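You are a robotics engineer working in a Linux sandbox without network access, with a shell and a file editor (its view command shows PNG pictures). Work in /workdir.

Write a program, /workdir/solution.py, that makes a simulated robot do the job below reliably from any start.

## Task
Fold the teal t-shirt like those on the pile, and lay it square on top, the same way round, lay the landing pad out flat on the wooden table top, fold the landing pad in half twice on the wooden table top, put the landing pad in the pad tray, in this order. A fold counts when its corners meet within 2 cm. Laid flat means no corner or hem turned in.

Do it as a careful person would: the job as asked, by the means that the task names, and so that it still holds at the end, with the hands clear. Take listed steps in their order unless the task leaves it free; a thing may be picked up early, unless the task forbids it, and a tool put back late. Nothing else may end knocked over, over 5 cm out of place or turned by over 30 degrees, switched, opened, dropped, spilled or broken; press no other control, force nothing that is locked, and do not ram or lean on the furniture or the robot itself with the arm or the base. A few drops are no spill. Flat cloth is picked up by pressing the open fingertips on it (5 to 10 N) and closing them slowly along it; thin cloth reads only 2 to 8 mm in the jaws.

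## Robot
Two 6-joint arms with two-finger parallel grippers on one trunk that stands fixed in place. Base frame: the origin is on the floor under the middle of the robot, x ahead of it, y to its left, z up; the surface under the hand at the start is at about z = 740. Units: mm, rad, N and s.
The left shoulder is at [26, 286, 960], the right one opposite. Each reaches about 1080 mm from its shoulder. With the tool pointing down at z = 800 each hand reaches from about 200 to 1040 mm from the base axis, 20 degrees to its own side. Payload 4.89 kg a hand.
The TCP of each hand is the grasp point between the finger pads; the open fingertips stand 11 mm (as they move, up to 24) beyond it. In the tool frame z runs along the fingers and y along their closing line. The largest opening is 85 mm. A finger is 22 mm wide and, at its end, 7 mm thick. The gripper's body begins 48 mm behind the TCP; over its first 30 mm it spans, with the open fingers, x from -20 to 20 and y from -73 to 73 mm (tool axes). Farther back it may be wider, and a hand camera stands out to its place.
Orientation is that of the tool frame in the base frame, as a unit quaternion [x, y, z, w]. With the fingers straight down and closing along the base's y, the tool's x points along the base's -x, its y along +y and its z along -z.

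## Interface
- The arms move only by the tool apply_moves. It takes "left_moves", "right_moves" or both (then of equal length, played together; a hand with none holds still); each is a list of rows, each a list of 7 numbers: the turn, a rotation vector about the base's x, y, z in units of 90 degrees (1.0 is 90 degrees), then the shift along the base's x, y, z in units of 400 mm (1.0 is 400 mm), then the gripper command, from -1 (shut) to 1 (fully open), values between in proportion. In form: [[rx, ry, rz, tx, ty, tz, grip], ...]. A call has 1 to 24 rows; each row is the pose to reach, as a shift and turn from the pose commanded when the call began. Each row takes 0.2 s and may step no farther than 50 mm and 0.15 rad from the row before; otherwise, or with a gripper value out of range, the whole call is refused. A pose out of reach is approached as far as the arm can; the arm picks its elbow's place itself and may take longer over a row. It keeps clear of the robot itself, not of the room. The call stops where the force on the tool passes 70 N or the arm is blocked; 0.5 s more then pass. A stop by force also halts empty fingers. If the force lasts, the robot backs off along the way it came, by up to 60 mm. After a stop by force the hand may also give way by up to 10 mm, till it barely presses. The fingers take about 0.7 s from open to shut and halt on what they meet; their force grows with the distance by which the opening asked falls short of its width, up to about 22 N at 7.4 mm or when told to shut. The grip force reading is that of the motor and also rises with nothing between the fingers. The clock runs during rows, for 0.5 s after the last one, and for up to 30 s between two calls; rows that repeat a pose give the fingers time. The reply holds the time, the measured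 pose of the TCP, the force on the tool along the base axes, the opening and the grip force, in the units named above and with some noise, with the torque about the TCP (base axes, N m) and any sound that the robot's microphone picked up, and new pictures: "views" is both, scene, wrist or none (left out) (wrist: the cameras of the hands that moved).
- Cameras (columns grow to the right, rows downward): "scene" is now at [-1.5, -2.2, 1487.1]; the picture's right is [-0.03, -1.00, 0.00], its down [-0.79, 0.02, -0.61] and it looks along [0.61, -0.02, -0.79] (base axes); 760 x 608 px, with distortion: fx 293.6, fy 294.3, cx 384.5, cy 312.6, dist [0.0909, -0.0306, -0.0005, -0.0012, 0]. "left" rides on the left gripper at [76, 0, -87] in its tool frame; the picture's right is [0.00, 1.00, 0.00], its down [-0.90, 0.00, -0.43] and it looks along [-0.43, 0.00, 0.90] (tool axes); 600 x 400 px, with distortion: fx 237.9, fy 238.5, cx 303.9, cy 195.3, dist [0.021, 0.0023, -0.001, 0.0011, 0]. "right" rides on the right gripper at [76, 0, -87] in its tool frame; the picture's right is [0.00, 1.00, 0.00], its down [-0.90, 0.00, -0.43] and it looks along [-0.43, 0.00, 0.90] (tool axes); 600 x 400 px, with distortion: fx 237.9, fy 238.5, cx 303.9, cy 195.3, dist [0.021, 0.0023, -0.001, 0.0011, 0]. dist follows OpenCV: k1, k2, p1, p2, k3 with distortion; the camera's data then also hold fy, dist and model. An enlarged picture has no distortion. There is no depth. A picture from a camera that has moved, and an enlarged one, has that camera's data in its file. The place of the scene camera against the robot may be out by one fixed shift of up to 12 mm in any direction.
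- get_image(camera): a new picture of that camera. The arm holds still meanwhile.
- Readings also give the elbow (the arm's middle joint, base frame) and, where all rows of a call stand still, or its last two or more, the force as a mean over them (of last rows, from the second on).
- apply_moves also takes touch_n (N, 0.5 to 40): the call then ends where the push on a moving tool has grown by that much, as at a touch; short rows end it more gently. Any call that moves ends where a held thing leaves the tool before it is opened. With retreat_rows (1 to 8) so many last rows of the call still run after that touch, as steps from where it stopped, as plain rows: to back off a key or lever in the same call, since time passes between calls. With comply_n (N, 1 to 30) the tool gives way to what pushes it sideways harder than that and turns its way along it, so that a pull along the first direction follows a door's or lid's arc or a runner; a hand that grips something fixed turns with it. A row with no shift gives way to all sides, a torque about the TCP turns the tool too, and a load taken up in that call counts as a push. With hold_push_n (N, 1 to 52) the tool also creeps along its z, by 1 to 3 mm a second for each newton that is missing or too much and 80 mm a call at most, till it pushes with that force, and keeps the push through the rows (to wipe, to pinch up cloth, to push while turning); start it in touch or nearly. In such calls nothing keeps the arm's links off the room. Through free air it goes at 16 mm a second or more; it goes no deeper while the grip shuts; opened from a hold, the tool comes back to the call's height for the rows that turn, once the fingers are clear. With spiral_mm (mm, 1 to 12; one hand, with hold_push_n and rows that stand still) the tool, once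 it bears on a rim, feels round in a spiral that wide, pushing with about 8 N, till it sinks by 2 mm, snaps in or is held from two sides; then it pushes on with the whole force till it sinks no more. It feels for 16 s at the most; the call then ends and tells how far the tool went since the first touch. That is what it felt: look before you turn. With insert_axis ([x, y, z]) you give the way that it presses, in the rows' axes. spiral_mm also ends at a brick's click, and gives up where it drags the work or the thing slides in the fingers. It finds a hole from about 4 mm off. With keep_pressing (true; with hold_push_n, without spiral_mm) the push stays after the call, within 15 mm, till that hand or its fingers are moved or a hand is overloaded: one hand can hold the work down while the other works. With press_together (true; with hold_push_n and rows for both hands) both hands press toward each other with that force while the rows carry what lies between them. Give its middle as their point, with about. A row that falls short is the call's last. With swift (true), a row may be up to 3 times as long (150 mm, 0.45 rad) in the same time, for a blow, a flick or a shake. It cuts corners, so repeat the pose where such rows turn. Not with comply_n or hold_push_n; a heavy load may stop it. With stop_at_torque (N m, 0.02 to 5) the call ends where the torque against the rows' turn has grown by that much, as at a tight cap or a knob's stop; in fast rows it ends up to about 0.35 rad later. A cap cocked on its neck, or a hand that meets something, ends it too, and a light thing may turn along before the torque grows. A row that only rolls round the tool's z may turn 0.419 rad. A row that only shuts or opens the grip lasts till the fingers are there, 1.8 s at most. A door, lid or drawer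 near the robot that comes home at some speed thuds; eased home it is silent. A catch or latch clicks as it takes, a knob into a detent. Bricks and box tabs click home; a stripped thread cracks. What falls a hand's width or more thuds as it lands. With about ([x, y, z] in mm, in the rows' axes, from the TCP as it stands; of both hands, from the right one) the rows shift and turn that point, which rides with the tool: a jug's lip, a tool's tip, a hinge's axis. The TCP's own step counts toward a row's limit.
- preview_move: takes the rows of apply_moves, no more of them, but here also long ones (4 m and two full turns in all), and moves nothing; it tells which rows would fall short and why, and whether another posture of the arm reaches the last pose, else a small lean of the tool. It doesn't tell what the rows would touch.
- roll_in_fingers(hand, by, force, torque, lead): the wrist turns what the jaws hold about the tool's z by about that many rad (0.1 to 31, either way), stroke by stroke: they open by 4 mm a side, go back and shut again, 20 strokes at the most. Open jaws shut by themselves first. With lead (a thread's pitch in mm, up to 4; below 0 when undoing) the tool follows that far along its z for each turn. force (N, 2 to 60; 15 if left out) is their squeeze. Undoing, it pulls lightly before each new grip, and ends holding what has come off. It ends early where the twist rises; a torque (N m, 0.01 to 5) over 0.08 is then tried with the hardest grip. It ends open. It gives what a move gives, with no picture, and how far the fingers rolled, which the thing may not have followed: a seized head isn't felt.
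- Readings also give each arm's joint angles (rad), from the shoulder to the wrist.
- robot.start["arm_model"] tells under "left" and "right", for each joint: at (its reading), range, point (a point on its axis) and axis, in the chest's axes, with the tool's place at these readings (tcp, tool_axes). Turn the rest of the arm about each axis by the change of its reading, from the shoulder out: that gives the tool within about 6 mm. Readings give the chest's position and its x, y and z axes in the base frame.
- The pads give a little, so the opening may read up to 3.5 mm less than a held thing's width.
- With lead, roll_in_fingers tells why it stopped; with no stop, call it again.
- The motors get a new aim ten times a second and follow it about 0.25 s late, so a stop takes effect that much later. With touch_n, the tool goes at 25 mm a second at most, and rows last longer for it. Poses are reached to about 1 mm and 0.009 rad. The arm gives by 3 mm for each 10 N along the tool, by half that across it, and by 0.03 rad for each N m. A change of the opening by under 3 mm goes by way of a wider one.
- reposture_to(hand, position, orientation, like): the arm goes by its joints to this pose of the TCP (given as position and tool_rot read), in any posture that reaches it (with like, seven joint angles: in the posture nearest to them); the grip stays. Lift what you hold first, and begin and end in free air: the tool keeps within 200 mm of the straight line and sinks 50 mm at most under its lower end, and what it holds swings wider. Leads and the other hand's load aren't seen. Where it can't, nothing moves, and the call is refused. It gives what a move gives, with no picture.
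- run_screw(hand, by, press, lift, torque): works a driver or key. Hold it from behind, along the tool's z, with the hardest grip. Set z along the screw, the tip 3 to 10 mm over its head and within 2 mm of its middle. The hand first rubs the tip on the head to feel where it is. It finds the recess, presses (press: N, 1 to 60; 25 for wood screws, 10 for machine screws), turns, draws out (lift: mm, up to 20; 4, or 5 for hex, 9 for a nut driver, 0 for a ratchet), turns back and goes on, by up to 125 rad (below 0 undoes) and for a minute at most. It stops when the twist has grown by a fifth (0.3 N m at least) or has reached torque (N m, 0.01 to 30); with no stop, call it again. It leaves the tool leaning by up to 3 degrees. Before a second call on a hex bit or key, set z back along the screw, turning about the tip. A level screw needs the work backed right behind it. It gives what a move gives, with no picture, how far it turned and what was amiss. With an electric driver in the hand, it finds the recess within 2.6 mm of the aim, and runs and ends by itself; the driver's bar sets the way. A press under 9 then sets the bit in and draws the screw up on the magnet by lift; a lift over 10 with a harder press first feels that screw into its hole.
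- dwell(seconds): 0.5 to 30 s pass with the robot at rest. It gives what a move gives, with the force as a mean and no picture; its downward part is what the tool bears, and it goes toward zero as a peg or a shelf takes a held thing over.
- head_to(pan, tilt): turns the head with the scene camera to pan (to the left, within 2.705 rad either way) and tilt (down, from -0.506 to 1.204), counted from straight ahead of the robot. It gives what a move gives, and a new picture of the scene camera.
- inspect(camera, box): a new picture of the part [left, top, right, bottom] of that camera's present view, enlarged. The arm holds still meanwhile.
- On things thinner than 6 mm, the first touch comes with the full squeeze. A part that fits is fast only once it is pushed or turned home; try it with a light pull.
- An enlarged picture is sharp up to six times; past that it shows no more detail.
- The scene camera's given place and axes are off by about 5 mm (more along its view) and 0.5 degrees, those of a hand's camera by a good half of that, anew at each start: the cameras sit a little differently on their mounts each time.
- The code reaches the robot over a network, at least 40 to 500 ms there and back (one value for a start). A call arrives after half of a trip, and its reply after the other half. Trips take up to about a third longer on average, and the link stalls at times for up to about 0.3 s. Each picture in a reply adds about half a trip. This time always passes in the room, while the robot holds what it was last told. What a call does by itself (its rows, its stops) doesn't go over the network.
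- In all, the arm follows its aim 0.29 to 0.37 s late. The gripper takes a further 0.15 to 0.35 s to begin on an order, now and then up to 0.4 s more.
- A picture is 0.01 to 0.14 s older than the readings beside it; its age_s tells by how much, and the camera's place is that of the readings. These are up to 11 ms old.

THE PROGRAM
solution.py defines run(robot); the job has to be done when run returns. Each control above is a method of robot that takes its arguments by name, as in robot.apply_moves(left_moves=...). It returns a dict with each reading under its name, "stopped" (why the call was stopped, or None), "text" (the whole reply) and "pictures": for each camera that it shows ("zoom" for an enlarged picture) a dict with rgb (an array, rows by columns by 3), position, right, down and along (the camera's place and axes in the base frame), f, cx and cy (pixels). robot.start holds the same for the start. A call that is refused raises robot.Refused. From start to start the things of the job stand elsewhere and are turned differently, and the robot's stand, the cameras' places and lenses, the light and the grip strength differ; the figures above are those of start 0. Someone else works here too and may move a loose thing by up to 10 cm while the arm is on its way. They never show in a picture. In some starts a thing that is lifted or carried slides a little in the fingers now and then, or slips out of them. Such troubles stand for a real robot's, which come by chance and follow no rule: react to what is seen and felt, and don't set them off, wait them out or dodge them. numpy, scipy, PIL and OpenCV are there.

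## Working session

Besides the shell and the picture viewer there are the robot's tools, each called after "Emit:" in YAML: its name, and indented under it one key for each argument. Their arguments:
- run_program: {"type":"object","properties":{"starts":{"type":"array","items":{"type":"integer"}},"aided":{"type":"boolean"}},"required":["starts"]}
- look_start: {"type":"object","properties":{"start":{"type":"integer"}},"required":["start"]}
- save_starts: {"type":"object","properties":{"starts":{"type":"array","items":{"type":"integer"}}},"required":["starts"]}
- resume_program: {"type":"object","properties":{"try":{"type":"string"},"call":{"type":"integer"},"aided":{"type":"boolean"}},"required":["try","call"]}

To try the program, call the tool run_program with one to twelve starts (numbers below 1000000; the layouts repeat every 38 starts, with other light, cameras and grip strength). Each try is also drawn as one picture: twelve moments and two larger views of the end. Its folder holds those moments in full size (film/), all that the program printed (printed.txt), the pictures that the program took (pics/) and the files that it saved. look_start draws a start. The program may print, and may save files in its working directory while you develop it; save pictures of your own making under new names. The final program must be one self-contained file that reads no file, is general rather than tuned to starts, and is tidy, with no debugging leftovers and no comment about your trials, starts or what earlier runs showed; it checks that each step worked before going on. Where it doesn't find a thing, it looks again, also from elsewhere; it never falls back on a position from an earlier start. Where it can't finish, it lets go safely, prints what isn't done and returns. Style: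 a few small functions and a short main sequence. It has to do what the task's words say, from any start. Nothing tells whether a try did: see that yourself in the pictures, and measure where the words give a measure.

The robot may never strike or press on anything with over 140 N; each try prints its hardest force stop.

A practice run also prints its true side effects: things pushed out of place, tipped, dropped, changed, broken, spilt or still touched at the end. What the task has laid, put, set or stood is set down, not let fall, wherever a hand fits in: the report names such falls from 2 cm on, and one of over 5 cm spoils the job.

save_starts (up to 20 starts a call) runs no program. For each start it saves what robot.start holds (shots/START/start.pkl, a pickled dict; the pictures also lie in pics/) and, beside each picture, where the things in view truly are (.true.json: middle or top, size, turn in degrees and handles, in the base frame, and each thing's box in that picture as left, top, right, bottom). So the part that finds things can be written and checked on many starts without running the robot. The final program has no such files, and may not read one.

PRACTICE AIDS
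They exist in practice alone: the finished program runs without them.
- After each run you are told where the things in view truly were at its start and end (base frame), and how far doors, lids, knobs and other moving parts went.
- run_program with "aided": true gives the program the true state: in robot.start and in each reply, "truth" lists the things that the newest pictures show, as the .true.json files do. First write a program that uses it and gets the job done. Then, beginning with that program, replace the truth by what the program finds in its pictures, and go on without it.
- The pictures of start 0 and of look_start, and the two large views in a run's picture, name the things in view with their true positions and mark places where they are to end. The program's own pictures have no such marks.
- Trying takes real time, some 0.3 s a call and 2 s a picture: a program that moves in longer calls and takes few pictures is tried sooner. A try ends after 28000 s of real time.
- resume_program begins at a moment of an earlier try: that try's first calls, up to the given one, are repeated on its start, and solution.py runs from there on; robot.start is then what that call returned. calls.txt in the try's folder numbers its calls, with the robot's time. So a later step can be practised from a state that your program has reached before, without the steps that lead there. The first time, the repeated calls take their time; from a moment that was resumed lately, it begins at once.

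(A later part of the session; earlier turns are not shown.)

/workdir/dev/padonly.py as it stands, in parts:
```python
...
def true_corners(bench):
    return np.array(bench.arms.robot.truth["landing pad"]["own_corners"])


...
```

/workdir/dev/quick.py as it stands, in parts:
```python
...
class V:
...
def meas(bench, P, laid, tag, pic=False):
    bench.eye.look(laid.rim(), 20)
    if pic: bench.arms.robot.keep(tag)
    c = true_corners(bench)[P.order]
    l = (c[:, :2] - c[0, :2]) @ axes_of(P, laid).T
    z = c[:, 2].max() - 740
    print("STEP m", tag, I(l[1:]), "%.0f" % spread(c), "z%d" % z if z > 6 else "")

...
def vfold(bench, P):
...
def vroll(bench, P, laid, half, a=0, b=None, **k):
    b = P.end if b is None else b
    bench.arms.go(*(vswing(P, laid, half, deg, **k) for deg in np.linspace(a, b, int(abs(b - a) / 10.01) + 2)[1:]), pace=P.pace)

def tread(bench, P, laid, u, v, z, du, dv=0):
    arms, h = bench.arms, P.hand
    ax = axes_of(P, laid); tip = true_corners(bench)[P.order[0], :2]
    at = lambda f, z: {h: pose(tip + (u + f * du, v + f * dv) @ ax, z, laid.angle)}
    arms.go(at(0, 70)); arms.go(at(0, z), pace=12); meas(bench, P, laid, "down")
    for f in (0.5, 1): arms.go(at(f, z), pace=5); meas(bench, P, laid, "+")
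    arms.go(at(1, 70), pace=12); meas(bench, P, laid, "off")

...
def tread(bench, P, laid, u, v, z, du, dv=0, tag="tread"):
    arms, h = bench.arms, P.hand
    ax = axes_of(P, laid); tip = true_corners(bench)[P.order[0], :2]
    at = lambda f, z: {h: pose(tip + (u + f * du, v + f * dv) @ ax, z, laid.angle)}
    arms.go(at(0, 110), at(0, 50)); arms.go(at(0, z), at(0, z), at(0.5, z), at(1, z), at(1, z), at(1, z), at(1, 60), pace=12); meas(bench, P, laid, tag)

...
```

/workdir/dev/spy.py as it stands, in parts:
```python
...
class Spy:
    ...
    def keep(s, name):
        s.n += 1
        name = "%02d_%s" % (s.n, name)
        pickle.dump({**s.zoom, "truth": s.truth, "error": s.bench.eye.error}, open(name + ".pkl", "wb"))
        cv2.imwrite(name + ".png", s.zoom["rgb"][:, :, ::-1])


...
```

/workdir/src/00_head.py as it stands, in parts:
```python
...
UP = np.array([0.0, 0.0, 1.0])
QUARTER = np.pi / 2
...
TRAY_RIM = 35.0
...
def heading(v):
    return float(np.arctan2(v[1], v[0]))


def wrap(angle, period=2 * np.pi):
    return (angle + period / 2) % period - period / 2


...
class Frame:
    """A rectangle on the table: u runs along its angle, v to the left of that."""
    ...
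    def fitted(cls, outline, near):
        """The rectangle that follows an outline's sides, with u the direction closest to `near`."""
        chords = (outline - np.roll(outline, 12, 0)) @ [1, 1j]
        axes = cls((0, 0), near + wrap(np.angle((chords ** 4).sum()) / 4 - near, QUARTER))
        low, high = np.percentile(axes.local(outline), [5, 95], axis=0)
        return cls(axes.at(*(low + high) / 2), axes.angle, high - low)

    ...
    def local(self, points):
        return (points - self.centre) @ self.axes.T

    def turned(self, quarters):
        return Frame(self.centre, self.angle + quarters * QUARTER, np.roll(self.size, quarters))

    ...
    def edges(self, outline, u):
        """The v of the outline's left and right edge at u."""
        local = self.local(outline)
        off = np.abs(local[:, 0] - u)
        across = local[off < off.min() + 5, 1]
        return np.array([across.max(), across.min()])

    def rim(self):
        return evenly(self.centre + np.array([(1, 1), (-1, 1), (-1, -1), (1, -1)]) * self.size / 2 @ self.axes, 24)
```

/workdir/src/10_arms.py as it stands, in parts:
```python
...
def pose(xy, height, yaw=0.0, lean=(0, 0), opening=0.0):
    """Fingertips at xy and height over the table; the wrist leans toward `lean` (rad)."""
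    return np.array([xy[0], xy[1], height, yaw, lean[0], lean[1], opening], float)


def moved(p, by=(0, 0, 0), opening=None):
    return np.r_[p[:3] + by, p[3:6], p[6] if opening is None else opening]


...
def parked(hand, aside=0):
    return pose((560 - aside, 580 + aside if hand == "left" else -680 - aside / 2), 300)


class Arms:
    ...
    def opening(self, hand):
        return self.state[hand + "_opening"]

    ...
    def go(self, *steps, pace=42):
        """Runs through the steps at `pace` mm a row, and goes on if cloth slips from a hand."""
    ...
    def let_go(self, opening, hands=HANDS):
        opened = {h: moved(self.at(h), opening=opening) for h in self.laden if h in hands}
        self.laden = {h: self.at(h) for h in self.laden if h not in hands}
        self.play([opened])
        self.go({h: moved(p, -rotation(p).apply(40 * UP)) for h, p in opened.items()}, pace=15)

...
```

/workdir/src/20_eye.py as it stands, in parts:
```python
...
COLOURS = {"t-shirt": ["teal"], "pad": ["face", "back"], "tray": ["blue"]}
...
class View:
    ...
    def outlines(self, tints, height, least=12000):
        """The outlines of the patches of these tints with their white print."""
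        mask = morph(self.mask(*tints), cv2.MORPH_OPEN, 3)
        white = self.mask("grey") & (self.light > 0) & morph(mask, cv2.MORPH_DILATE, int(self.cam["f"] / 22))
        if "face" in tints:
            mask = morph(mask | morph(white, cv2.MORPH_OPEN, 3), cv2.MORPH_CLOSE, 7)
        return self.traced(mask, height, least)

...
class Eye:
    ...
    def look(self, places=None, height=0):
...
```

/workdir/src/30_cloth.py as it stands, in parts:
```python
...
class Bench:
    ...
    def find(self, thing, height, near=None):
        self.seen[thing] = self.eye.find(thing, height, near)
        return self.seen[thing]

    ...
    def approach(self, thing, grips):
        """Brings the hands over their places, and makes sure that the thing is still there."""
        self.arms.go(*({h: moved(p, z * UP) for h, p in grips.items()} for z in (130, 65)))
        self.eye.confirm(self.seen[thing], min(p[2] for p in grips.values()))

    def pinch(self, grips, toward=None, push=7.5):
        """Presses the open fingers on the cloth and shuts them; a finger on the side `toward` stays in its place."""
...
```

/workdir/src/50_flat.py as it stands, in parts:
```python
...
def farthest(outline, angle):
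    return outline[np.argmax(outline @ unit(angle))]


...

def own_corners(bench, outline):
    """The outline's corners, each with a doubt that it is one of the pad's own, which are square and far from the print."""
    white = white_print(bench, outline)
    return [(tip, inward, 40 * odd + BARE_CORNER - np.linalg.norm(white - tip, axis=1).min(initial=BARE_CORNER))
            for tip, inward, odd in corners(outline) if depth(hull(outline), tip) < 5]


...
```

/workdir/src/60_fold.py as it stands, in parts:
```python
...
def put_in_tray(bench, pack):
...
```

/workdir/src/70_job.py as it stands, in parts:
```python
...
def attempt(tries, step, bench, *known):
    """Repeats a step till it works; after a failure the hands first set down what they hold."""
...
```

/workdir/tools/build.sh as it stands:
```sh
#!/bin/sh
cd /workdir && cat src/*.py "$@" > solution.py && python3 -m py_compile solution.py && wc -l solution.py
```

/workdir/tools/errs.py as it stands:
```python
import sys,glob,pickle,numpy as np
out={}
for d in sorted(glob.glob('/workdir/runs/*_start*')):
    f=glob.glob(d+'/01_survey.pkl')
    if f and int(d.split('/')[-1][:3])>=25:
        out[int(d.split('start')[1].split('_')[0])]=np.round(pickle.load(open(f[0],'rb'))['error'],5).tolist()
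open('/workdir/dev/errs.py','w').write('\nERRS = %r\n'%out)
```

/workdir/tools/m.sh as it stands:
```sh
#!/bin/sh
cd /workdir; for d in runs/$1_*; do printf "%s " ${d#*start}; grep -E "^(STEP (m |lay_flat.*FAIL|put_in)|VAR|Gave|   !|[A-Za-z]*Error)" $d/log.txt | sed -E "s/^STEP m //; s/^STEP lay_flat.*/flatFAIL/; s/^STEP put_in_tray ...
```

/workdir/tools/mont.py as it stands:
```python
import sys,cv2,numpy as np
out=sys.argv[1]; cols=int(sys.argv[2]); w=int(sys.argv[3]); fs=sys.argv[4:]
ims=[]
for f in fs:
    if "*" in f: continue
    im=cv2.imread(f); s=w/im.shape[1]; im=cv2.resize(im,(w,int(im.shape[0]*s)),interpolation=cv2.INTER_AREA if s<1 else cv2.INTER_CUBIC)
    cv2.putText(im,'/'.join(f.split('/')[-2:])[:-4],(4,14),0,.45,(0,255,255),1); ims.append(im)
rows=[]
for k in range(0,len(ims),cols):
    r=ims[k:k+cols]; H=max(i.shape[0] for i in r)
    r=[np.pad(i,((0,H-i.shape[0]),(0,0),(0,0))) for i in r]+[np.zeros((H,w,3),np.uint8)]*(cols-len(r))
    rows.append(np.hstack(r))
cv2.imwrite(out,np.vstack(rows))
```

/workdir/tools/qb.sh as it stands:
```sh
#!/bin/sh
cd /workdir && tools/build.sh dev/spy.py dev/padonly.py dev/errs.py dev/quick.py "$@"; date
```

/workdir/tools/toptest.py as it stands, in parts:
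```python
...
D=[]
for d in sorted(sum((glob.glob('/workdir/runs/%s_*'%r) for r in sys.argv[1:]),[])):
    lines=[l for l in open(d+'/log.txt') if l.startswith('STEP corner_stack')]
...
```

Emit:
run_program:
  starts: [76,78,79,80,116,117,118,140,89,92,98,114]
  aided: true

```text
start 76: the program ran to its end; ended at 214 s after 107 calls; force stops 1, the hardest at 70 N; side effects: none; picture: runs/060_start76/film.png
truly, at the start (base frame, mm): teal t-shirt middle [606.0, -300.0, 742.0], its own corners (two of the hem, then the upper outer ends) [[375.0, -133.0, 742.0], [375.0, -466.0, 742.0], [721.0, -552.0, 743.0], [721.0, -47.0, 743.0]], the middle of its top edge [809.0, -300.0, 742.0], 100% lying open; landing pad middle [520.0, 118.0, 741.0], its own corners [[302.0, 285.0, 731.0], [355.0, -93.0, 741.0], [729.0, -44.0, 744.0], [675.0, 334.0, 741.0]], 100% lying open; wooden table top top [705.0, -300.0, 740.0], turned -90.0 degrees; pad tray top [910.0, 336.0, 744.0], turned -171.0 degrees
truly, at the end (base frame, mm): teal t-shirt middle [543.0, -930.0, 777.0], its own corners (two of the hem, then the upper outer ends) [[480.0, -919.0, 741.0], [451.0, -997.0, 742.0], [561.0, -1008.0, 741.0], [527.0, -906.0, 741.0]], the middle of its top edge [559.0, -882.0, 744.0], 19% lying open; landing pad middle [909.0, 314.0, 750.0], its own corners [[855.0, 199.0, 767.0], [858.0, 209.0, 745.0], [851.0, 207.0, 747.0], [866.0, 201.0, 748.0]], 26% lying open; wooden table top top [705.0, -300.0, 740.0], turned -90.0 degrees; pad tray top [910.0, 336.0, 744.0], turned -171.0 degrees; folded teal t-shirt middle [545.0, -704.0, 771.0], turned -89.0 degrees; folded teal t-shirt middle [555.0, -700.0, 750.0], turned -91.0 degrees

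start 78: the program ran to its end; ended at 197 s after 82 calls; force stops 0; side effects: none; picture: runs/060_start78/film.png
truly, at the start (base frame, mm): teal t-shirt middle [506.0, -150.0, 742.0], its own corners (two of the hem, then the upper outer ends) [[275.0, 17.0, 742.0], [275.0, -317.0, 742.0], [621.0, -402.0, 743.0], [621.0, 102.0, 743.0]], the middle of its top edge [709.0, -150.0, 742.0], 100% lying open; landing pad middle [399.0, 246.0, 740.0], its own corners [[210.0, 445.0, 731.0], [207.0, 63.0, 728.0], [581.0, 54.0, 747.0], [586.0, 435.0, 741.0]], 100% lying open; wooden table top top [605.0, -150.0, 740.0], turned -90.0 degrees; pad tray top [803.0, 288.0, 744.0], turned -163.0 degrees; pad tray middle [803.0, 288.0, 757.0], turned -163.0 degrees; folded teal t-shirt middle [445.0, -555.0, 771.0], turned -89.0 degrees; folded teal t-shirt middle [455.0, -551.0, 750.0], turned -91.0 degrees
truly, at the end (base frame, mm): teal t-shirt middle [442.0, -775.0, 775.0], its own corners (two of the hem, then the upper outer ends) [[367.0, -764.0, 742.0], [380.0, -844.0, 742.0], [426.0, -872.0, 741.0], [437.0, -744.0, 741.0]], the middle of its top edge [512.0, -716.0, 742.0], 19% lying open; landing pad middle [805.0, 291.0, 750.0], its own corners [[737.0, 181.0, 751.0], [738.0, 190.0, 745.0], [723.0, 193.0, 747.0], [736.0, 190.0, 748.0]], 26% lying open; wooden table top top [605.0, -150.0, 740.0], turned -90.0 degrees; pad tray top [803.0, 288.0, 744.0], turned -163.0 degrees; folded teal t-shirt middle [445.0, -555.0, 771.0], turned -89.0 degrees; folded teal t-shirt middle [455.0, -551.0, 750.0], turned -91.0 degrees

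start 79: the program ran to its end; ended at 183 s after 80 calls; force stops 0; side effects: none; picture: runs/060_start79/film.png
truly, at the start (base frame, mm): teal t-shirt middle [606.0, -150.0, 742.0], its own corners (two of the hem, then the upper outer ends) [[375.0, 17.0, 742.0], [375.0, -316.0, 742.0], [721.0, -402.0, 743.0], [721.0, 102.0, 743.0]], the middle of its top edge [809.0, -150.0, 742.0], 100% lying open; landing pad middle [483.0, 261.0, 739.0], its own corners [[313.0, 435.0, 686.0], [313.0, 56.0, 731.0], [686.0, 92.0, 748.0], [644.0, 471.0, 741.0]], 100% lying open; wooden table top top [705.0, -150.0, 740.0], turned -90.0 degrees; pad tray top [868.0, 253.0, 744.0], turned 1.0 degrees; pad tray middle [868.0, 253.0, 757.0], turned 1.0 degrees; folded teal t-shirt middle [545.0, -555.0, 771.0], turned -89.0 degrees; folded teal t-shirt middle [555.0, -551.0, 750.0], turned -91.0 degrees
truly, at the end (base frame, mm): teal t-shirt middle [552.0, -770.0, 771.0], its own corners (two of the hem, then the upper outer ends) [[499.0, -835.0, 742.0], [471.0, -859.0, 742.0], [546.0, -851.0, 741.0], [514.0, -736.0, 741.0]], the middle of its top edge [615.0, -843.0, 749.0], 21% lying open; landing pad middle [880.0, 263.0, 750.0], its own corners [[981.0, 192.0, 750.0], [979.0, 179.0, 745.0], [978.0, 184.0, 747.0], [981.0, 201.0, 749.0]], 26% lying open; wooden table top top [705.0, -150.0, 740.0], turned -90.0 degrees; pad tray top [868.0, 253.0, 744.0], turned 0.0 degrees; folded teal t-shirt middle [545.0, -555.0, 771.0], turned -89.0 degrees; folded teal t-shirt middle [555.0, -551.0, 750.0], turned -91.0 degrees

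start 80: the program ran to its end; ended at 173 s after 81 calls; force stops 0; side effects: none; picture: runs/060_start80/film.png
truly, at the start (base frame, mm): teal t-shirt middle [606.0, -300.0, 742.0], its own corners (two of the hem, then the upper outer ends) [[375.0, -133.0, 742.0], [375.0, -466.0, 742.0], [721.0, -552.0, 743.0], [721.0, -47.0, 742.0]], the middle of its top edge [809.0, -300.0, 742.0], 100% lying open; landing pad middle [531.0, 105.0, 741.0], its own corners [[324.0, 289.0, 741.0], [350.0, -92.0, 741.0], [727.0, -72.0, 746.0], [702.0, 308.0, 741.0]], 100% lying open; wooden table top top [705.0, -300.0, 740.0], turned -90.0 degrees; pad tray top [895.0, 173.0, 744.0], turned -64.0 degrees; pad tray middle [895.0, 173.0, 757.0], turned -64.0 degrees; folded teal t-shirt middle [545.0, -704.0, 771.0], turned -89.0 degrees; folded teal t-shirt middle [555.0, -700.0, 750.0], turned -91.0 degrees
truly, at the end (base frame, mm): teal t-shirt middle [549.0, -900.0, 771.0], its own corners (two of the hem, then the upper outer ends) [[487.0, -814.0, 742.0], [495.0, -928.0, 741.0], [547.0, -938.0, 741.0], [560.0, -815.0, 741.0]], the middle of its top edge [588.0, -913.0, 742.0], 21% lying open; landing pad middle [896.0, 176.0, 749.0], its own corners [[854.0, 59.0, 750.0], [852.0, 58.0, 745.0], [836.0, 57.0, 746.0], [854.0, 65.0, 748.0]], 28% lying open; wooden table top top [705.0, -300.0, 740.0], turned -90.0 degrees; pad tray top [895.0, 173.0, 744.0], turned -64.0 degrees; folded teal t-shirt middle [545.0, -704.0, 771.0], turned -89.0 degrees; folded teal t-shirt middle [555.0, -700.0, 750.0], turned -91.0 degrees

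start 116: the program ran to its end; ended at 183 s after 79 calls; force stops 0; side effects: none; picture: runs/060_start116/film.png
truly, at the start (base frame, mm): teal t-shirt middle [506.0, -150.0, 742.0], its own corners (two of the hem, then the upper outer ends) [[275.0, 17.0, 742.0], [275.0, -317.0, 742.0], [621.0, -402.0, 743.0], [621.0, 102.0, 743.0]], the middle of its top edge [709.0, -150.0, 742.0], 100% lying open; landing pad middle [399.0, 246.0, 740.0], its own corners [[210.0, 445.0, 731.0], [207.0, 63.0, 728.0], [581.0, 54.0, 747.0], [586.0, 435.0, 741.0]], 100% lying open; wooden table top top [605.0, -150.0, 740.0], turned -90.0 degrees; pad tray top [803.0, 288.0, 744.0], turned -163.0 degrees; pad tray middle [803.0, 288.0, 757.0], turned -163.0 degrees
truly, at the end (base frame, mm): teal t-shirt middle [445.0, -793.0, 778.0], its own corners (two of the hem, then the upper outer ends) [[400.0, -766.0, 741.0], [369.0, -800.0, 741.0], [450.0, -890.0, 741.0], [425.0, -765.0, 741.0]], the middle of its top edge [450.0, -740.0, 746.0], 16% lying open; landing pad middle [797.0, 286.0, 749.0], its own corners [[742.0, 182.0, 751.0], [734.0, 178.0, 745.0], [718.0, 178.0, 745.0], [745.0, 179.0, 748.0]], 28% lying open; wooden table top top [605.0, -150.0, 740.0], turned -90.0 degrees; pad tray top [803.0, 288.0, 744.0], turned -163.0 degrees; folded teal t-shirt middle [445.0, -555.0, 771.0], turned -89.0 degrees; folded teal t-shirt middle [455.0, -551.0, 750.0], turned -91.0 degrees

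start 117: the program ran to its end; ended at 162 s after 80 calls; force stops 0; side effects: none; picture: runs/060_start117/film.png
truly, at the start (base frame, mm): teal t-shirt middle [606.0, -150.0, 742.0], its own corners (two of the hem, then the upper outer ends) [[375.0, 17.0, 742.0], [375.0, -316.0, 742.0], [721.0, -402.0, 743.0], [721.0, 102.0, 743.0]], the middle of its top edge [809.0, -150.0, 742.0], 100% lying open; landing pad middle [483.0, 261.0, 739.0], its own corners [[313.0, 435.0, 686.0], [313.0, 56.0, 731.0], [686.0, 92.0, 748.0], [644.0, 471.0, 741.0]], 100% lying open; wooden table top top [705.0, -150.0, 740.0], turned -90.0 degrees; pad tray top [868.0, 253.0, 744.0], turned 1.0 degrees; pad tray middle [868.0, 253.0, 757.0], turned 1.0 degrees; folded teal t-shirt middle [545.0, -555.0, 771.0], turned -89.0 degrees; folded teal t-shirt middle [555.0, -551.0, 750.0], turned -91.0 degrees
truly, at the end (base frame, mm): teal t-shirt middle [549.0, -767.0, 774.0], its own corners (two of the hem, then the upper outer ends) [[469.0, -771.0, 741.0], [481.0, -847.0, 742.0], [534.0, -830.0, 741.0], [547.0, -721.0, 741.0]], the middle of its top edge [576.0, -829.0, 742.0], 18% lying open; landing pad middle [850.0, 242.0, 749.0], its own corners [[926.0, 143.0, 750.0], [923.0, 142.0, 745.0], [917.0, 128.0, 747.0], [923.0, 146.0, 748.0]], 27% lying open; wooden table top top [705.0, -150.0, 740.0], turned -90.0 degrees; pad tray top [868.0, 253.0, 744.0], turned 0.0 degrees; folded teal t-shirt middle [545.0, -555.0, 771.0], turned -89.0 degrees; folded teal t-shirt middle [555.0, -551.0, 750.0], turned -91.0 degrees

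start 118: the program ran to its end; ended at 160 s after 80 calls; force stops 0; side effects: none; picture: runs/060_start118/film.png
truly, at the start (base frame, mm): teal t-shirt middle [606.0, -300.0, 742.0], its own corners (two of the hem, then the upper outer ends) [[375.0, -133.0, 742.0], [375.0, -467.0, 742.0], [721.0, -552.0, 743.0], [721.0, -48.0, 742.0]], the middle of its top edge [809.0, -300.0, 742.0], 100% lying open; landing pad middle [531.0, 105.0, 741.0], its own corners [[324.0, 289.0, 741.0], [350.0, -92.0, 741.0], [727.0, -73.0, 746.0], [702.0, 308.0, 741.0]], 100% lying open; wooden table top top [705.0, -300.0, 740.0], turned -90.0 degrees; pad tray top [895.0, 173.0, 744.0], turned -64.0 degrees; pad tray middle [895.0, 173.0, 757.0], turned -64.0 degrees
truly, at the end (base frame, mm): teal t-shirt middle [550.0, -927.0, 772.0], its own corners (two of the hem, then the upper outer ends) [[462.0, -924.0, 741.0], [477.0, -1006.0, 742.0], [548.0, -990.0, 741.0], [540.0, -879.0, 741.0]], the middle of its top edge [582.0, -1019.0, 756.0], 20% lying open; landing pad middle [909.0, 182.0, 749.0], its own corners [[885.0, 58.0, 750.0], [857.0, 66.0, 745.0], [849.0, 61.0, 746.0], [884.0, 67.0, 747.0]], 29% lying open; wooden table top top [705.0, -300.0, 740.0], turned -90.0 degrees; pad tray top [895.0, 173.0, 744.0], turned -64.0 degrees; folded teal t-shirt middle [545.0, -705.0, 771.0], turned -89.0 degrees; folded teal t-shirt middle [555.0, -701.0, 750.0], turned -91.0 degrees

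start 140: the program ran to its end; ended at 161 s after 81 calls; force stops 0; side effects: none; picture: runs/060_start140/film.png
truly, at the start (base frame, mm): teal t-shirt middle [656.0, -150.0, 742.0], its own corners (two of the hem, then the upper outer ends) [[425.0, 17.0, 742.0], [425.0, -316.0, 742.0], [771.0, -402.0, 743.0], [771.0, 102.0, 743.0]], the middle of its top edge [859.0, -150.0, 742.0], 100% lying open; landing pad middle [526.0, 272.0, 737.0], its own corners [[388.0, 513.0, 741.0], [364.0, 145.0, 656.0], [652.0, 39.0, 741.0], [752.0, 408.0, 741.0]], 98% lying open; wooden table top top [755.0, -150.0, 740.0], turned -90.0 degrees; pad tray top [966.0, 351.0, 744.0], turned 84.0 degrees; pad tray middle [966.0, 351.0, 757.0], turned 84.0 degrees
truly, at the end (base frame, mm): teal t-shirt middle [597.0, -780.0, 777.0], its own corners (two of the hem, then the upper outer ends) [[536.0, -721.0, 742.0], [508.0, -822.0, 742.0], [619.0, -862.0, 741.0], [583.0, -707.0, 741.0]], the middle of its top edge [633.0, -759.0, 742.0], 20% lying open; landing pad middle [959.0, 363.0, 748.0], its own corners [[1042.0, 267.0, 750.0], [1018.0, 251.0, 745.0], [1012.0, 241.0, 746.0], [1028.0, 269.0, 748.0]], 29% lying open; wooden table top top [755.0, -150.0, 740.0], turned -90.0 degrees; pad tray top [966.0, 351.0, 744.0], turned 84.0 degrees; folded teal t-shirt middle [595.0, -555.0, 771.0], turned -89.0 degrees; folded teal t-shirt middle [605.0, -551.0, 750.0], turned -91.0 degrees

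start 89: the program ran to its end; ended at 173 s after 82 calls; force stops 0; side effects: none; picture: runs/060_start89/film.png
truly, at the start (base frame, mm): teal t-shirt middle [656.0, -150.0, 742.0], its own corners (two of the hem, then the upper outer ends) [[425.0, 17.0, 742.0], [425.0, -316.0, 742.0], [771.0, -402.0, 743.0], [771.0, 102.0, 743.0]], the middle of its top edge [859.0, -150.0, 742.0], 100% lying open; landing pad middle [537.0, 264.0, 739.0], its own corners [[363.0, 434.0, 687.0], [367.0, 57.0, 738.0], [742.0, 98.0, 748.0], [695.0, 477.0, 741.0]], 100% lying open; wooden table top top [755.0, -150.0, 740.0], turned -90.0 degrees; pad tray top [918.0, 357.0, 744.0], turned -106.0 degrees; folded teal t-shirt middle [595.0, -555.0, 771.0], turned -89.0 degrees; folded teal t-shirt middle [605.0, -551.0, 750.0], turned -91.0 degrees
truly, at the end (base frame, mm): teal t-shirt middle [605.0, -789.0, 774.0], its own corners (two of the hem, then the upper outer ends) [[526.0, -735.0, 742.0], [515.0, -820.0, 742.0], [604.0, -851.0, 741.0], [607.0, -707.0, 741.0]], the middle of its top edge [650.0, -752.0, 742.0], 19% lying open; landing pad middle [913.0, 375.0, 749.0], its own corners [[978.0, 270.0, 750.0], [967.0, 261.0, 745.0], [959.0, 249.0, 746.0], [971.0, 271.0, 748.0]], 28% lying open; wooden table top top [755.0, -150.0, 740.0], turned -90.0 degrees; pad tray top [918.0, 357.0, 744.0], turned -106.0 degrees; folded teal t-shirt middle [595.0, -555.0, 771.0], turned -89.0 degrees; folded teal t-shirt middle [605.0, -551.0, 750.0], turned -91.0 degrees

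start 92: the program ran to its end; ended at 187 s after 91 calls; force stops 1, the hardest at 70 N; side effects: none; picture: runs/060_start92/film.png
truly, at the start (base frame, mm): teal t-shirt middle [606.0, -200.0, 742.0], its own corners (two of the hem, then the upper outer ends) [[375.0, -33.0, 742.0], [375.0, -366.0, 742.0], [721.0, -452.0, 743.0], [721.0, 52.0, 743.0]], the middle of its top edge [809.0, -200.0, 742.0], 100% lying open; landing pad middle [511.0, 218.0, 741.0], its own corners [[309.0, 405.0, 733.0], [327.0, 24.0, 741.0], [705.0, 38.0, 751.0], [685.0, 418.0, 741.0]], 100% lying open; wooden table top top [705.0, -200.0, 740.0], turned -90.0 degrees; pad tray top [870.0, 402.0, 744.0], turned 13.0 degrees
truly, at the end (base frame, mm): teal t-shirt middle [541.0, -821.0, 770.0], its own corners (two of the hem, then the upper outer ends) [[485.0, -834.0, 741.0], [428.0, -890.0, 742.0], [556.0, -928.0, 741.0], [543.0, -809.0, 741.0]], the middle of its top edge [564.0, -763.0, 741.0], 21% lying open; landing pad middle [845.0, 403.0, 749.0], its own corners [[789.0, 291.0, 749.0], [760.0, 313.0, 752.0], [759.0, 318.0, 774.0], [771.0, 310.0, 752.0]], 29% lying open; wooden table top top [705.0, -200.0, 740.0], turned -90.0 degrees; pad tray top [870.0, 402.0, 744.0], turned 13.0 degrees; folded teal t-shirt middle [545.0, -605.0, 771.0], turned -89.0 degrees; folded teal t-shirt middle [555.0, -601.0, 750.0], turned -91.0 degrees

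start 98: the program ran to its end; ended at 176 s after 89 calls; force stops 0; side effects: none; picture: runs/060_start98/film.png
truly, at the start (base frame, mm): teal t-shirt middle [656.0, -250.0, 742.0], its own corners (two of the hem, then the upper outer ends) [[425.0, -83.0, 742.0], [425.0, -416.0, 742.0], [771.0, -502.0, 743.0], [771.0, 3.0, 743.0]], the middle of its top edge [859.0, -250.0, 742.0], 100% lying open; landing pad middle [545.0, 165.0, 739.0], its own corners [[396.0, 399.0, 741.0], [366.0, 26.0, 683.0], [683.0, -58.0, 753.0], [764.0, 313.0, 741.0]], 100% lying open; wooden table top top [755.0, -250.0, 740.0], turned -90.0 degrees; pad tray top [905.0, 350.0, 744.0], turned 34.0 degrees; pad tray middle [905.0, 350.0, 757.0], turned 34.0 degrees; folded teal t-shirt middle [595.0, -654.0, 771.0], turned -89.0 degrees; folded teal t-shirt middle [605.0, -650.0, 750.0], turned -91.0 degrees
truly, at the end (base frame, mm): teal t-shirt middle [601.0, -881.0, 777.0], its own corners (two of the hem, then the upper outer ends) [[533.0, -876.0, 741.0], [513.0, -945.0, 742.0], [607.0, -963.0, 741.0], [589.0, -843.0, 741.0]], the middle of its top edge [630.0, -819.0, 744.0], 19% lying open; landing pad middle [883.0, 348.0, 749.0], its own corners [[839.0, 240.0, 752.0], [835.0, 234.0, 745.0], [827.0, 237.0, 764.0], [838.0, 236.0, 749.0]], 28% lying open; wooden table top top [755.0, -250.0, 740.0], turned -90.0 degrees; pad tray top [905.0, 350.0, 744.0], turned 34.0 degrees; folded teal t-shirt middle [595.0, -654.0, 771.0], turned -89.0 degrees; folded teal t-shirt middle [605.0, -650.0, 750.0], turned -91.0 degrees

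start 114: the program ran to its end; ended at 189 s after 81 calls; force stops 0; side effects: none; picture: runs/060_start114/film.png
truly, at the start (base frame, mm): teal t-shirt middle [606.0, -300.0, 742.0], its own corners (two of the hem, then the upper outer ends) [[375.0, -133.0, 742.0], [375.0, -466.0, 742.0], [721.0, -552.0, 743.0], [721.0, -47.0, 743.0]], the middle of its top edge [809.0, -300.0, 742.0], 100% lying open; landing pad middle [520.0, 118.0, 741.0], its own corners [[302.0, 285.0, 731.0], [355.0, -93.0, 741.0], [729.0, -44.0, 744.0], [675.0, 334.0, 741.0]], 100% lying open; wooden table top top [705.0, -300.0, 740.0], turned -90.0 degrees; pad tray top [910.0, 336.0, 744.0], turned -171.0 degrees; folded teal t-shirt middle [545.0, -704.0, 771.0], turned -89.0 degrees
truly, at the end (base frame, mm): teal t-shirt middle [544.0, -911.0, 776.0], its own corners (two of the hem, then the upper outer ends) [[487.0, -921.0, 742.0], [482.0, -983.0, 742.0], [553.0, -985.0, 741.0], [517.0, -876.0, 741.0]], the middle of its top edge [597.0, -981.0, 745.0], 19% lying open; landing pad middle [899.0, 352.0, 750.0], its own corners [[809.0, 260.0, 750.0], [812.0, 257.0, 745.0], [809.0, 263.0, 746.0], [820.0, 260.0, 748.0]], 25% lying open; wooden table top top [705.0, -300.0, 740.0], turned -90.0 degrees; pad tray top [910.0, 336.0, 744.0], turned -171.0 degrees; folded teal t-shirt middle [545.0, -704.0, 771.0], turned -89.0 degrees; folded teal t-shirt middle [555.0, -700.0, 750.0], turned -91.0 degrees
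```

```bash
cd /workdir; tools/m.sh 060; python3 tools/mont.py my/m.png 4 400 runs/060_*/*_TRAY.png
```

```text
114 (36,56,55,0,low);pairs [-8,-1] [-14,-3] #48;roll (-13,3 -3,-3 -23,-4) 23;tread (-13,3 -2,-1 -17,0) 17;turn-0.8 o4.6 (-14,1 -3,-2 -18,-2) 18;o4.2 (-13,-1 -2,-1 -17,-4) 18;TRAY (-2,6 8,2 -2,3) 12 z10;(50,150,14,0,12) (-2,6 8,2 -2,3) 12 z10;
116 (42,62,30,0);pairs [-12,0] [-15,-4] #47;roll (-13,2 7,-5 -15,-5) 22;tread (-13,2 7,-5 -13,-3) 21;turn-0.7 o3.6 (-14,1 6,-4 -11,-2) 21;o3.2 (-14,-3 8,-1 -2,-3) 22 z7;TRAY (-15,5 11,-2 9,1) 27 z11;(135,80,16,0,12) (-15,5 11,-2 9,1) 27 z11;
117 (42,62,55,0);pairs [-11,0] [-15,-2] #48;roll (-13,0 6,-6 -19,-3) 25;tread (-13,1 7,-4 -10,-1) 21;turn0.6 o3.3 (-13,0 7,-2 -10,-1) 21;o3.3 (-5,12 2,-6 -5,5) 19;TRAY (-14,6 4,0 1,-5) 19 z10;(50,150,14,0,12) (-14,6 4,0 1,-3) 19 z10;
118 (42,62,0,0.3);pairs [-6,-7] [-14,-4] #48;roll (-10,-2 18,-11 -7,-7) 30;tread (-10,-2 19,-11 -3,-6) 30;turn-0.6 o6.7 (-10,-3 19,-10 7,-11) 30;o3.4 (-10,-3 21,-6 14,-8) 31;TRAY (-9,-1 25,-11 22,-19) 36 z10;(135,80,16,-12,0) (-9,-1 25,-11 22,-19) 36 z10;
140 (42,62,30,0.3);pairs [-6,-4] [-14,-2] #48;roll (-11,2 15,-8 -18,-5) 33;tread (-11,1 15,-7 -10,-4) 28;turn0.5 o7.0 (-12,0 15,-6 -4,-6) 28;o3.3 (-7,9 9,-13 -3,-14) 28 z7;TRAY (-11,5 19,-8 18,-22) 40 z10;(135,80,16,0,12) (-11,5 19,-8 18,-22) 40 z10;
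76 (34,54,0,0);flatFAIL;   ! call 45 stopped in row 1 (right hand):the force on the tool passed its limit at 70 N (the readings are from after the stop); the commanded pose i;pairs [-4,-5] [-14,3] #75;roll (-10,2 5,-11 -22,-11) 27;tread (-10,2 5,-11 -19,-11) 24;turn-0.9 o2.6 (-10,2 6,-12 -18,-12) 24;o2.6 (-9,-6 12,-4 -4,-21) 23;TRAY (-7,-1 7,-9 -5,-9) 24 z27;(135,80,16,-12,0) (-7,-1 7,-9 -5,-9) 24 z27;
78 (42,62,0,0);pairs [-8,2] [-14,-3] #50;roll (-10,4 -8,2 -30,2) 30;tread (-9,4 -7,2 -22,3) 23;turn-0.7 o3.7 (-11,5 -9,3 -24,1) 24;o3.7 (-14,0 -10,0 -21,-5) 23;TRAY (-13,7 -2,1 -4,-8) 19 z11;(135,80,16,0,12) (-13,7 -2,1 -4,-8) 19 z11;
79 (50,70,0,0);pairs [-4,-2] [-15,-4] #48;roll (-9,3 -3,-3 -23,-2) 23;tread (-9,3 -1,0 -17,3) 17;turn0.6 o3.7 (-11,2 -2,0 -9,-1) 11;o3.7 (-9,6 3,-3 -5,-2) 15;TRAY (5,0 23,-3 19,-7) 24 z10;(50,150,14,0,12) (5,1 22,-2 13,-2) 22 z10;
80 (34,54,30,0);pairs [-10,1] [-16,-4] #49;roll (-12,4 -3,-1 -26,2) 26;tread (-12,4 -3,1 -19,5) 20;turn-0.6 o3.3 (-13,1 -3,1 -15,2) 16;o3.3 (-13,1 0,4 -11,5) 13;TRAY (-15,6 5,5 2,0) 20 z10;(135,80,16,-12,0) (-15,6 5,5 2,0) 20 z10;
89 (45,60,15,0,sym);pairs [-8,-2] [-13,-4] #50;roll (-11,2 3,-3 -26,0) 29;tread (-11,1 5,-2 -15,1) 20;turn0.3 o7.6 (-11,1 4,-1 -4,0) 16 z7;o4.3 (-10,6 6,-3 1,-2) 18 z7;TRAY (-14,5 11,-1 12,-9) 29 z10;(50,150,14,0,12) (-14,5 11,-1 12,-8) 29 z10;
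92 (42,62,15,0,low);   ! call 27 stopped in row 7 (left hand):the force on the tool passed its limit at 70 N (the readings are from after the stop); the commanded pose is;pairs [-9,-3] [-13,1] #58;roll (-13,1 3,-9 -23,-7) 25;tread (-13,1 4,-8 -15,-6) 20;turn-0.8 o9.6 (-14,0 3,-7 -16,-6) 20;o7.7 (-13,-6 4,0 8,-5) 22 z7;TRAY (0,5 10,-6 23,-28) 47 z34;(135,80,16,-12,0) (0,5 10,-6 23,-28) 47 z34;
98 (50,70,30,0,low);pairs [-10,-3] [-16,-3] #57;roll (-14,0 2,-7 -24,-5) 25;tread (-14,0 2,-7 -14,-3) 18;turn-0.4 o12.1 (-15,-1 2,-6 -15,-7) 18;o11.1 (-14,-1 2,-4 -3,-6) 17;TRAY (-5,7 4,0 7,3) 21 z24;(135,80,16,0,12) (-5,7 4,0 7,3) 21 z24;
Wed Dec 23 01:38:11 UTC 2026
```

View /workdir/my/m.png

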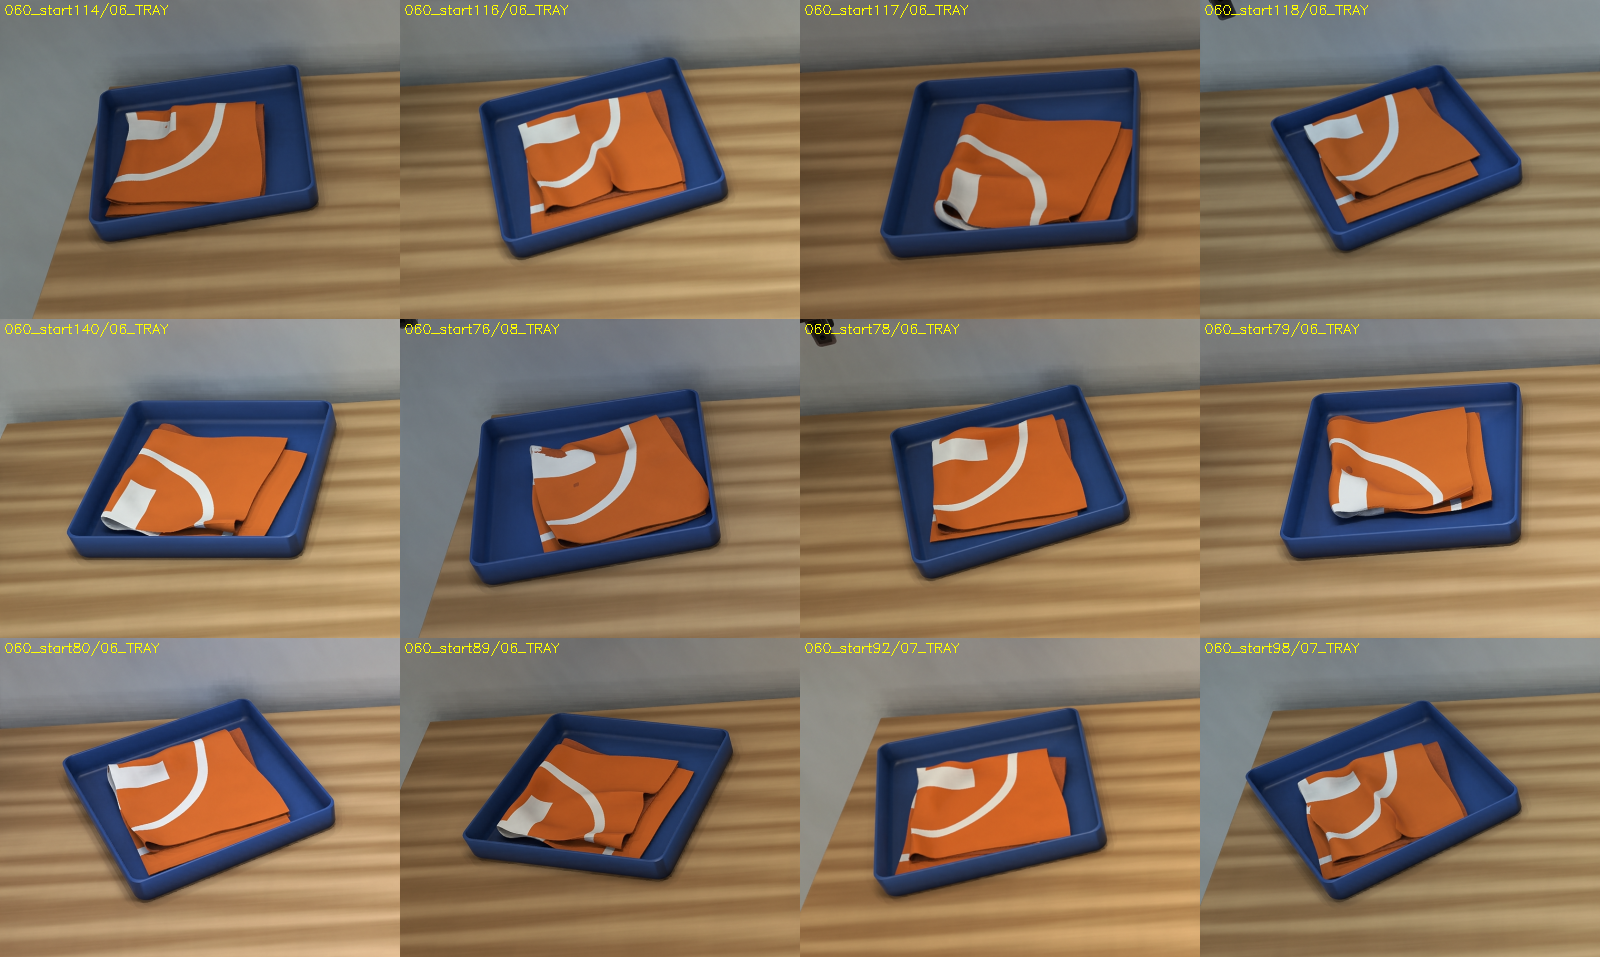

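```bash
cd /workdir
cat > tools/traypos.py <<'E'
import sys,glob,pickle,re,numpy as np
exec(open('/workdir/src/00_head.py').read())
for d in sorted(glob.glob('/workdir/runs/%s_*'%sys.argv[1])):
    f=glob.glob(d+'/*_TRAY.pkl')+glob.glob(d+'/*put_in_tray.pkl')
    if not f: continue
    t=pickle.load(open(f[-1],'rb'))['truth']; tr=t['pad tray']; p=t['landing pad']
    L=open(d+'/log.txt').read().split('STEP m TRAY')[0].split('STEP put_in')[0].split('\n')
    hs=[eval(re.search(r' l (\[\S+\])',l).group(1)) for l in L if ' l [' in l and re.search(r' l \S+ \S+ o(29|30)\.',l)]
    h=min(hs[-3:],key=lambda q:q[2])
    c=np.array(p['own_corners'])[:,:2]; a=heading(np.array(p['centre'][:2])-c.mean(0))-np.pi/4
    T=Frame(tr['top'][:2],a+wrap(np.radians(tr['yaw'])-a,QUARTER))
    I=lambda v:str(np.round(v).astype(int).tolist()).replace(' ','')
    print(d[-3:],'%.2f'%T.angle,'hand',I(T.local(h[:2])),h[2],'mid',I(T.local(p['centre'][:2])),'rot %.2f'%(a-T.angle),'box',I(T.local(np.array(p['corners'])[:,:2])))
E
python3 tools/traypos.py 060; python3 tools/mont.py my/m.png 4 400 runs/060_start{114,117,92,80}/*_o[0-9]*.png
```

```text
114 0.16 hand [70,59] 775 mid [-8,18] rot -0.13 box [[-88,126],[-109,-63],[66,-79],[82,101]]
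116 0.30 hand [70,30] 775 mid [-6,0] rot -0.04 box [[-104,105],[-113,-80],[82,-97],[77,91]]
117 1.57 hand [70,57] 777 mid [-11,18] rot -0.17 box [[-94,127],[-125,-49],[59,-91],[84,87]]
118 0.45 hand [69,-2] 780 mid [17,2] rot 0.01 box [[-86,105],[-90,-80],[108,-95],[104,92]]
140 1.47 hand [68,28] 784 mid [11,8] rot -0.12 box [[-77,125],[-105,-57],[90,-98],[104,90]]
t76 0.16 hand [74,-9] 776 mid [-4,-22] rot 0.19 box [[-113,62],[-76,-127],[96,-90],[59,75]]
t78 0.30 hand [67,1] 780 mid [3,2] rot -0.12 box [[-72,114],[-94,-83],[77,-95],[103,76]]
t79 1.57 hand [65,0] 779 mid [11,-13] rot 0.16 box [[77,87],[-99,70],[-74,-111],[111,-87]]
t80 0.45 hand [78,29] 776 mid [2,2] rot -0.05 box [[-95,107],[-104,-78],[85,-98],[86,89]]
t89 1.29 hand [90,22] 776 mid [15,9] rot -0.03 box [[-84,114],[-92,-70],[100,-89],[100,98]]
t92 0.23 hand [56,16] 776 mid [-24,7] rot -0.11 box [[-110,124],[-104,-90],[49,-102],[69,84]]
t98 0.59 hand [62,28] 776 mid [-19,11] rot -0.22 box [[-97,128],[-128,-50],[45,-101],[77,73]]
```

View /workdir/my/m.png

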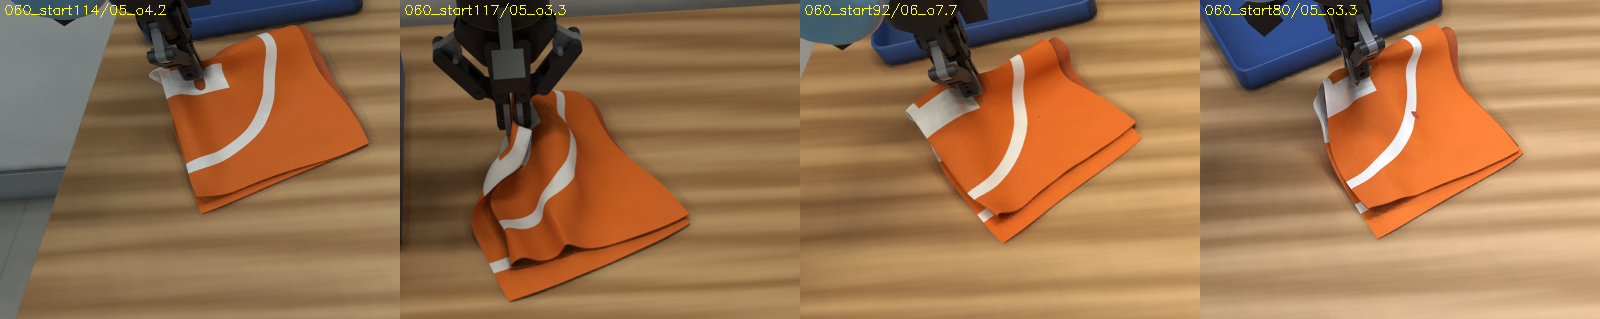

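```bash
cd /workdir; cp dev/x.py dev/v60.py
cat >> dev/quick.py <<'E'

def vtow(bench, P, pack):
    outline = bench.seen["pad"]; arms = bench.arms
    tray = Frame.fitted(bench.find("tray", 20), 0.45)
    IN, WIDE, TV, DIAG, HIGH = P.G[:5]
    fold = pack.turned(-1).edges(outline, -TV)[0]
    grip = {"left": pose(pack.at(fold - IN + WIDE / 2, TV), 8, pack.angle - QUARTER, opening=WIDE)}
    bench.approach("pad", grip)
    bench.pinch(grip, pack.at(0, TV))
    meas(bench, P, pack.turned(-1), "turn%.1f o%.1f" % (tray.angle - pack.angle, arms.opening("left")))
    def at(back, z): return {"left": pose(tray.at(118 - IN - back, TV - 10 - DIAG * back), z, tray.angle + 0.1 - QUARTER)}
    run_up = np.clip(-tray.local(pack.centre)[0] - 60, 200, 300)
    arms.go({"left": moved(arms.at("left"), 45 * UP)}, at(run_up, TRAY_RIM + 20 + HIGH), pace=18)
    meas(bench, P, Frame(arms.at("left")[:2] - 80 * tray.axes[0], tray.angle - QUARTER, (200, 200)), "o%.1f" % arms.opening("left"), True)
    arms.go(at(165, TRAY_RIM + 20 + HIGH), at(65, TRAY_RIM + HIGH), at(0, 12), pace=16)
    arms.let_go(30)
    arms.go({"left": moved(arms.at("left"), (0, 0, 100))}, {"left": parked("left")})
    meas(bench, P, tray.turned(-1), "TRAY", True)
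    return tray.turned(-1)

def trial(bench):
    print("VAR", P.G)
    attempt(3, lay_flat, bench)
    laid, half = vfold(bench, P)
    rest = farthest(bench.eye.look(laid.rim()).outlines(COLOURS["pad"], 3)[0], laid.angle - QUARTER / 2)
    vroll(bench, P, laid, half); meas(bench, P, laid, "roll")
    bench.arms.let_go(26)
    for n in range(3):
        outline = bench.find("pad", 10); pack = Frame.fitted(outline, laid.angle + QUARTER)
        over = pack.local(rest) - pack.local(farthest(bench.eye.view.outlines(COLOURS["pad"], 3)[0], laid.angle - QUARTER / 2))
        if over[0] < 4 or n == 2: break
        p = pose(pack.at(pack.turned(-1).edges(outline, 10)[0] - 30, -10), 11, laid.angle)
        q = moved(p, np.r_[(over[0] + 1, 3) @ pack.axes, 0])
        bench.arms.go(*({"left": moved(p, z * UP)} for z in (120, 40)))
        bench.arms.go(*({"left": x} for x in (p, p, (p + q) / 2, q, q, q, moved(q, 50 * UP))), pace=12)
        meas(bench, P, laid, "tr" + I(over) + I((p[:2] - true_corners(bench)[1, :2]) @ pack.axes.T))
    bench.arms.robot.keep("table")
    laid = vtow(bench, P, pack)
    for t in P.TT: tread(bench, P, laid, *t, tag=str(t))
    bench.arms.robot.keep("end")
E
cat > dev/x.py <<'E'

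STARTS = [76, 78, 79, 80, 116, 117, 118, 140, 89, 92, 98, 114]
VAR = STARTS.index(K); BUDGET = 240
G = [(36, 56, 55, 0, 0), (30, 50, 55, 0.3, 0), (36, 56, 55, 0.3, 0), (36, 56, 70, 0.3, 0), (36, 56, 70, 0, 0), (36, 56, 70, 0.3, 20), (36, 56, 55, 0.3, 20), (36, 56, 55, 0.3, 0),
     (36, 56, 55, 0.5, 0), (30, 50, 70, 0.3, 0), (36, 56, 55, 0, 20), (36, 56, 55, 0.3, 45)][VAR]
TT = [[(130, 70, 13, -12, 0)], [(40, 160, 12, 0, 12)]][VAR % 2]
P = V(high=45, end=181, G=G, TT=TT)
E
tools/qb.sh dev/x.py
```

```text
1217 solution.py
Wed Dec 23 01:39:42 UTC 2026
```

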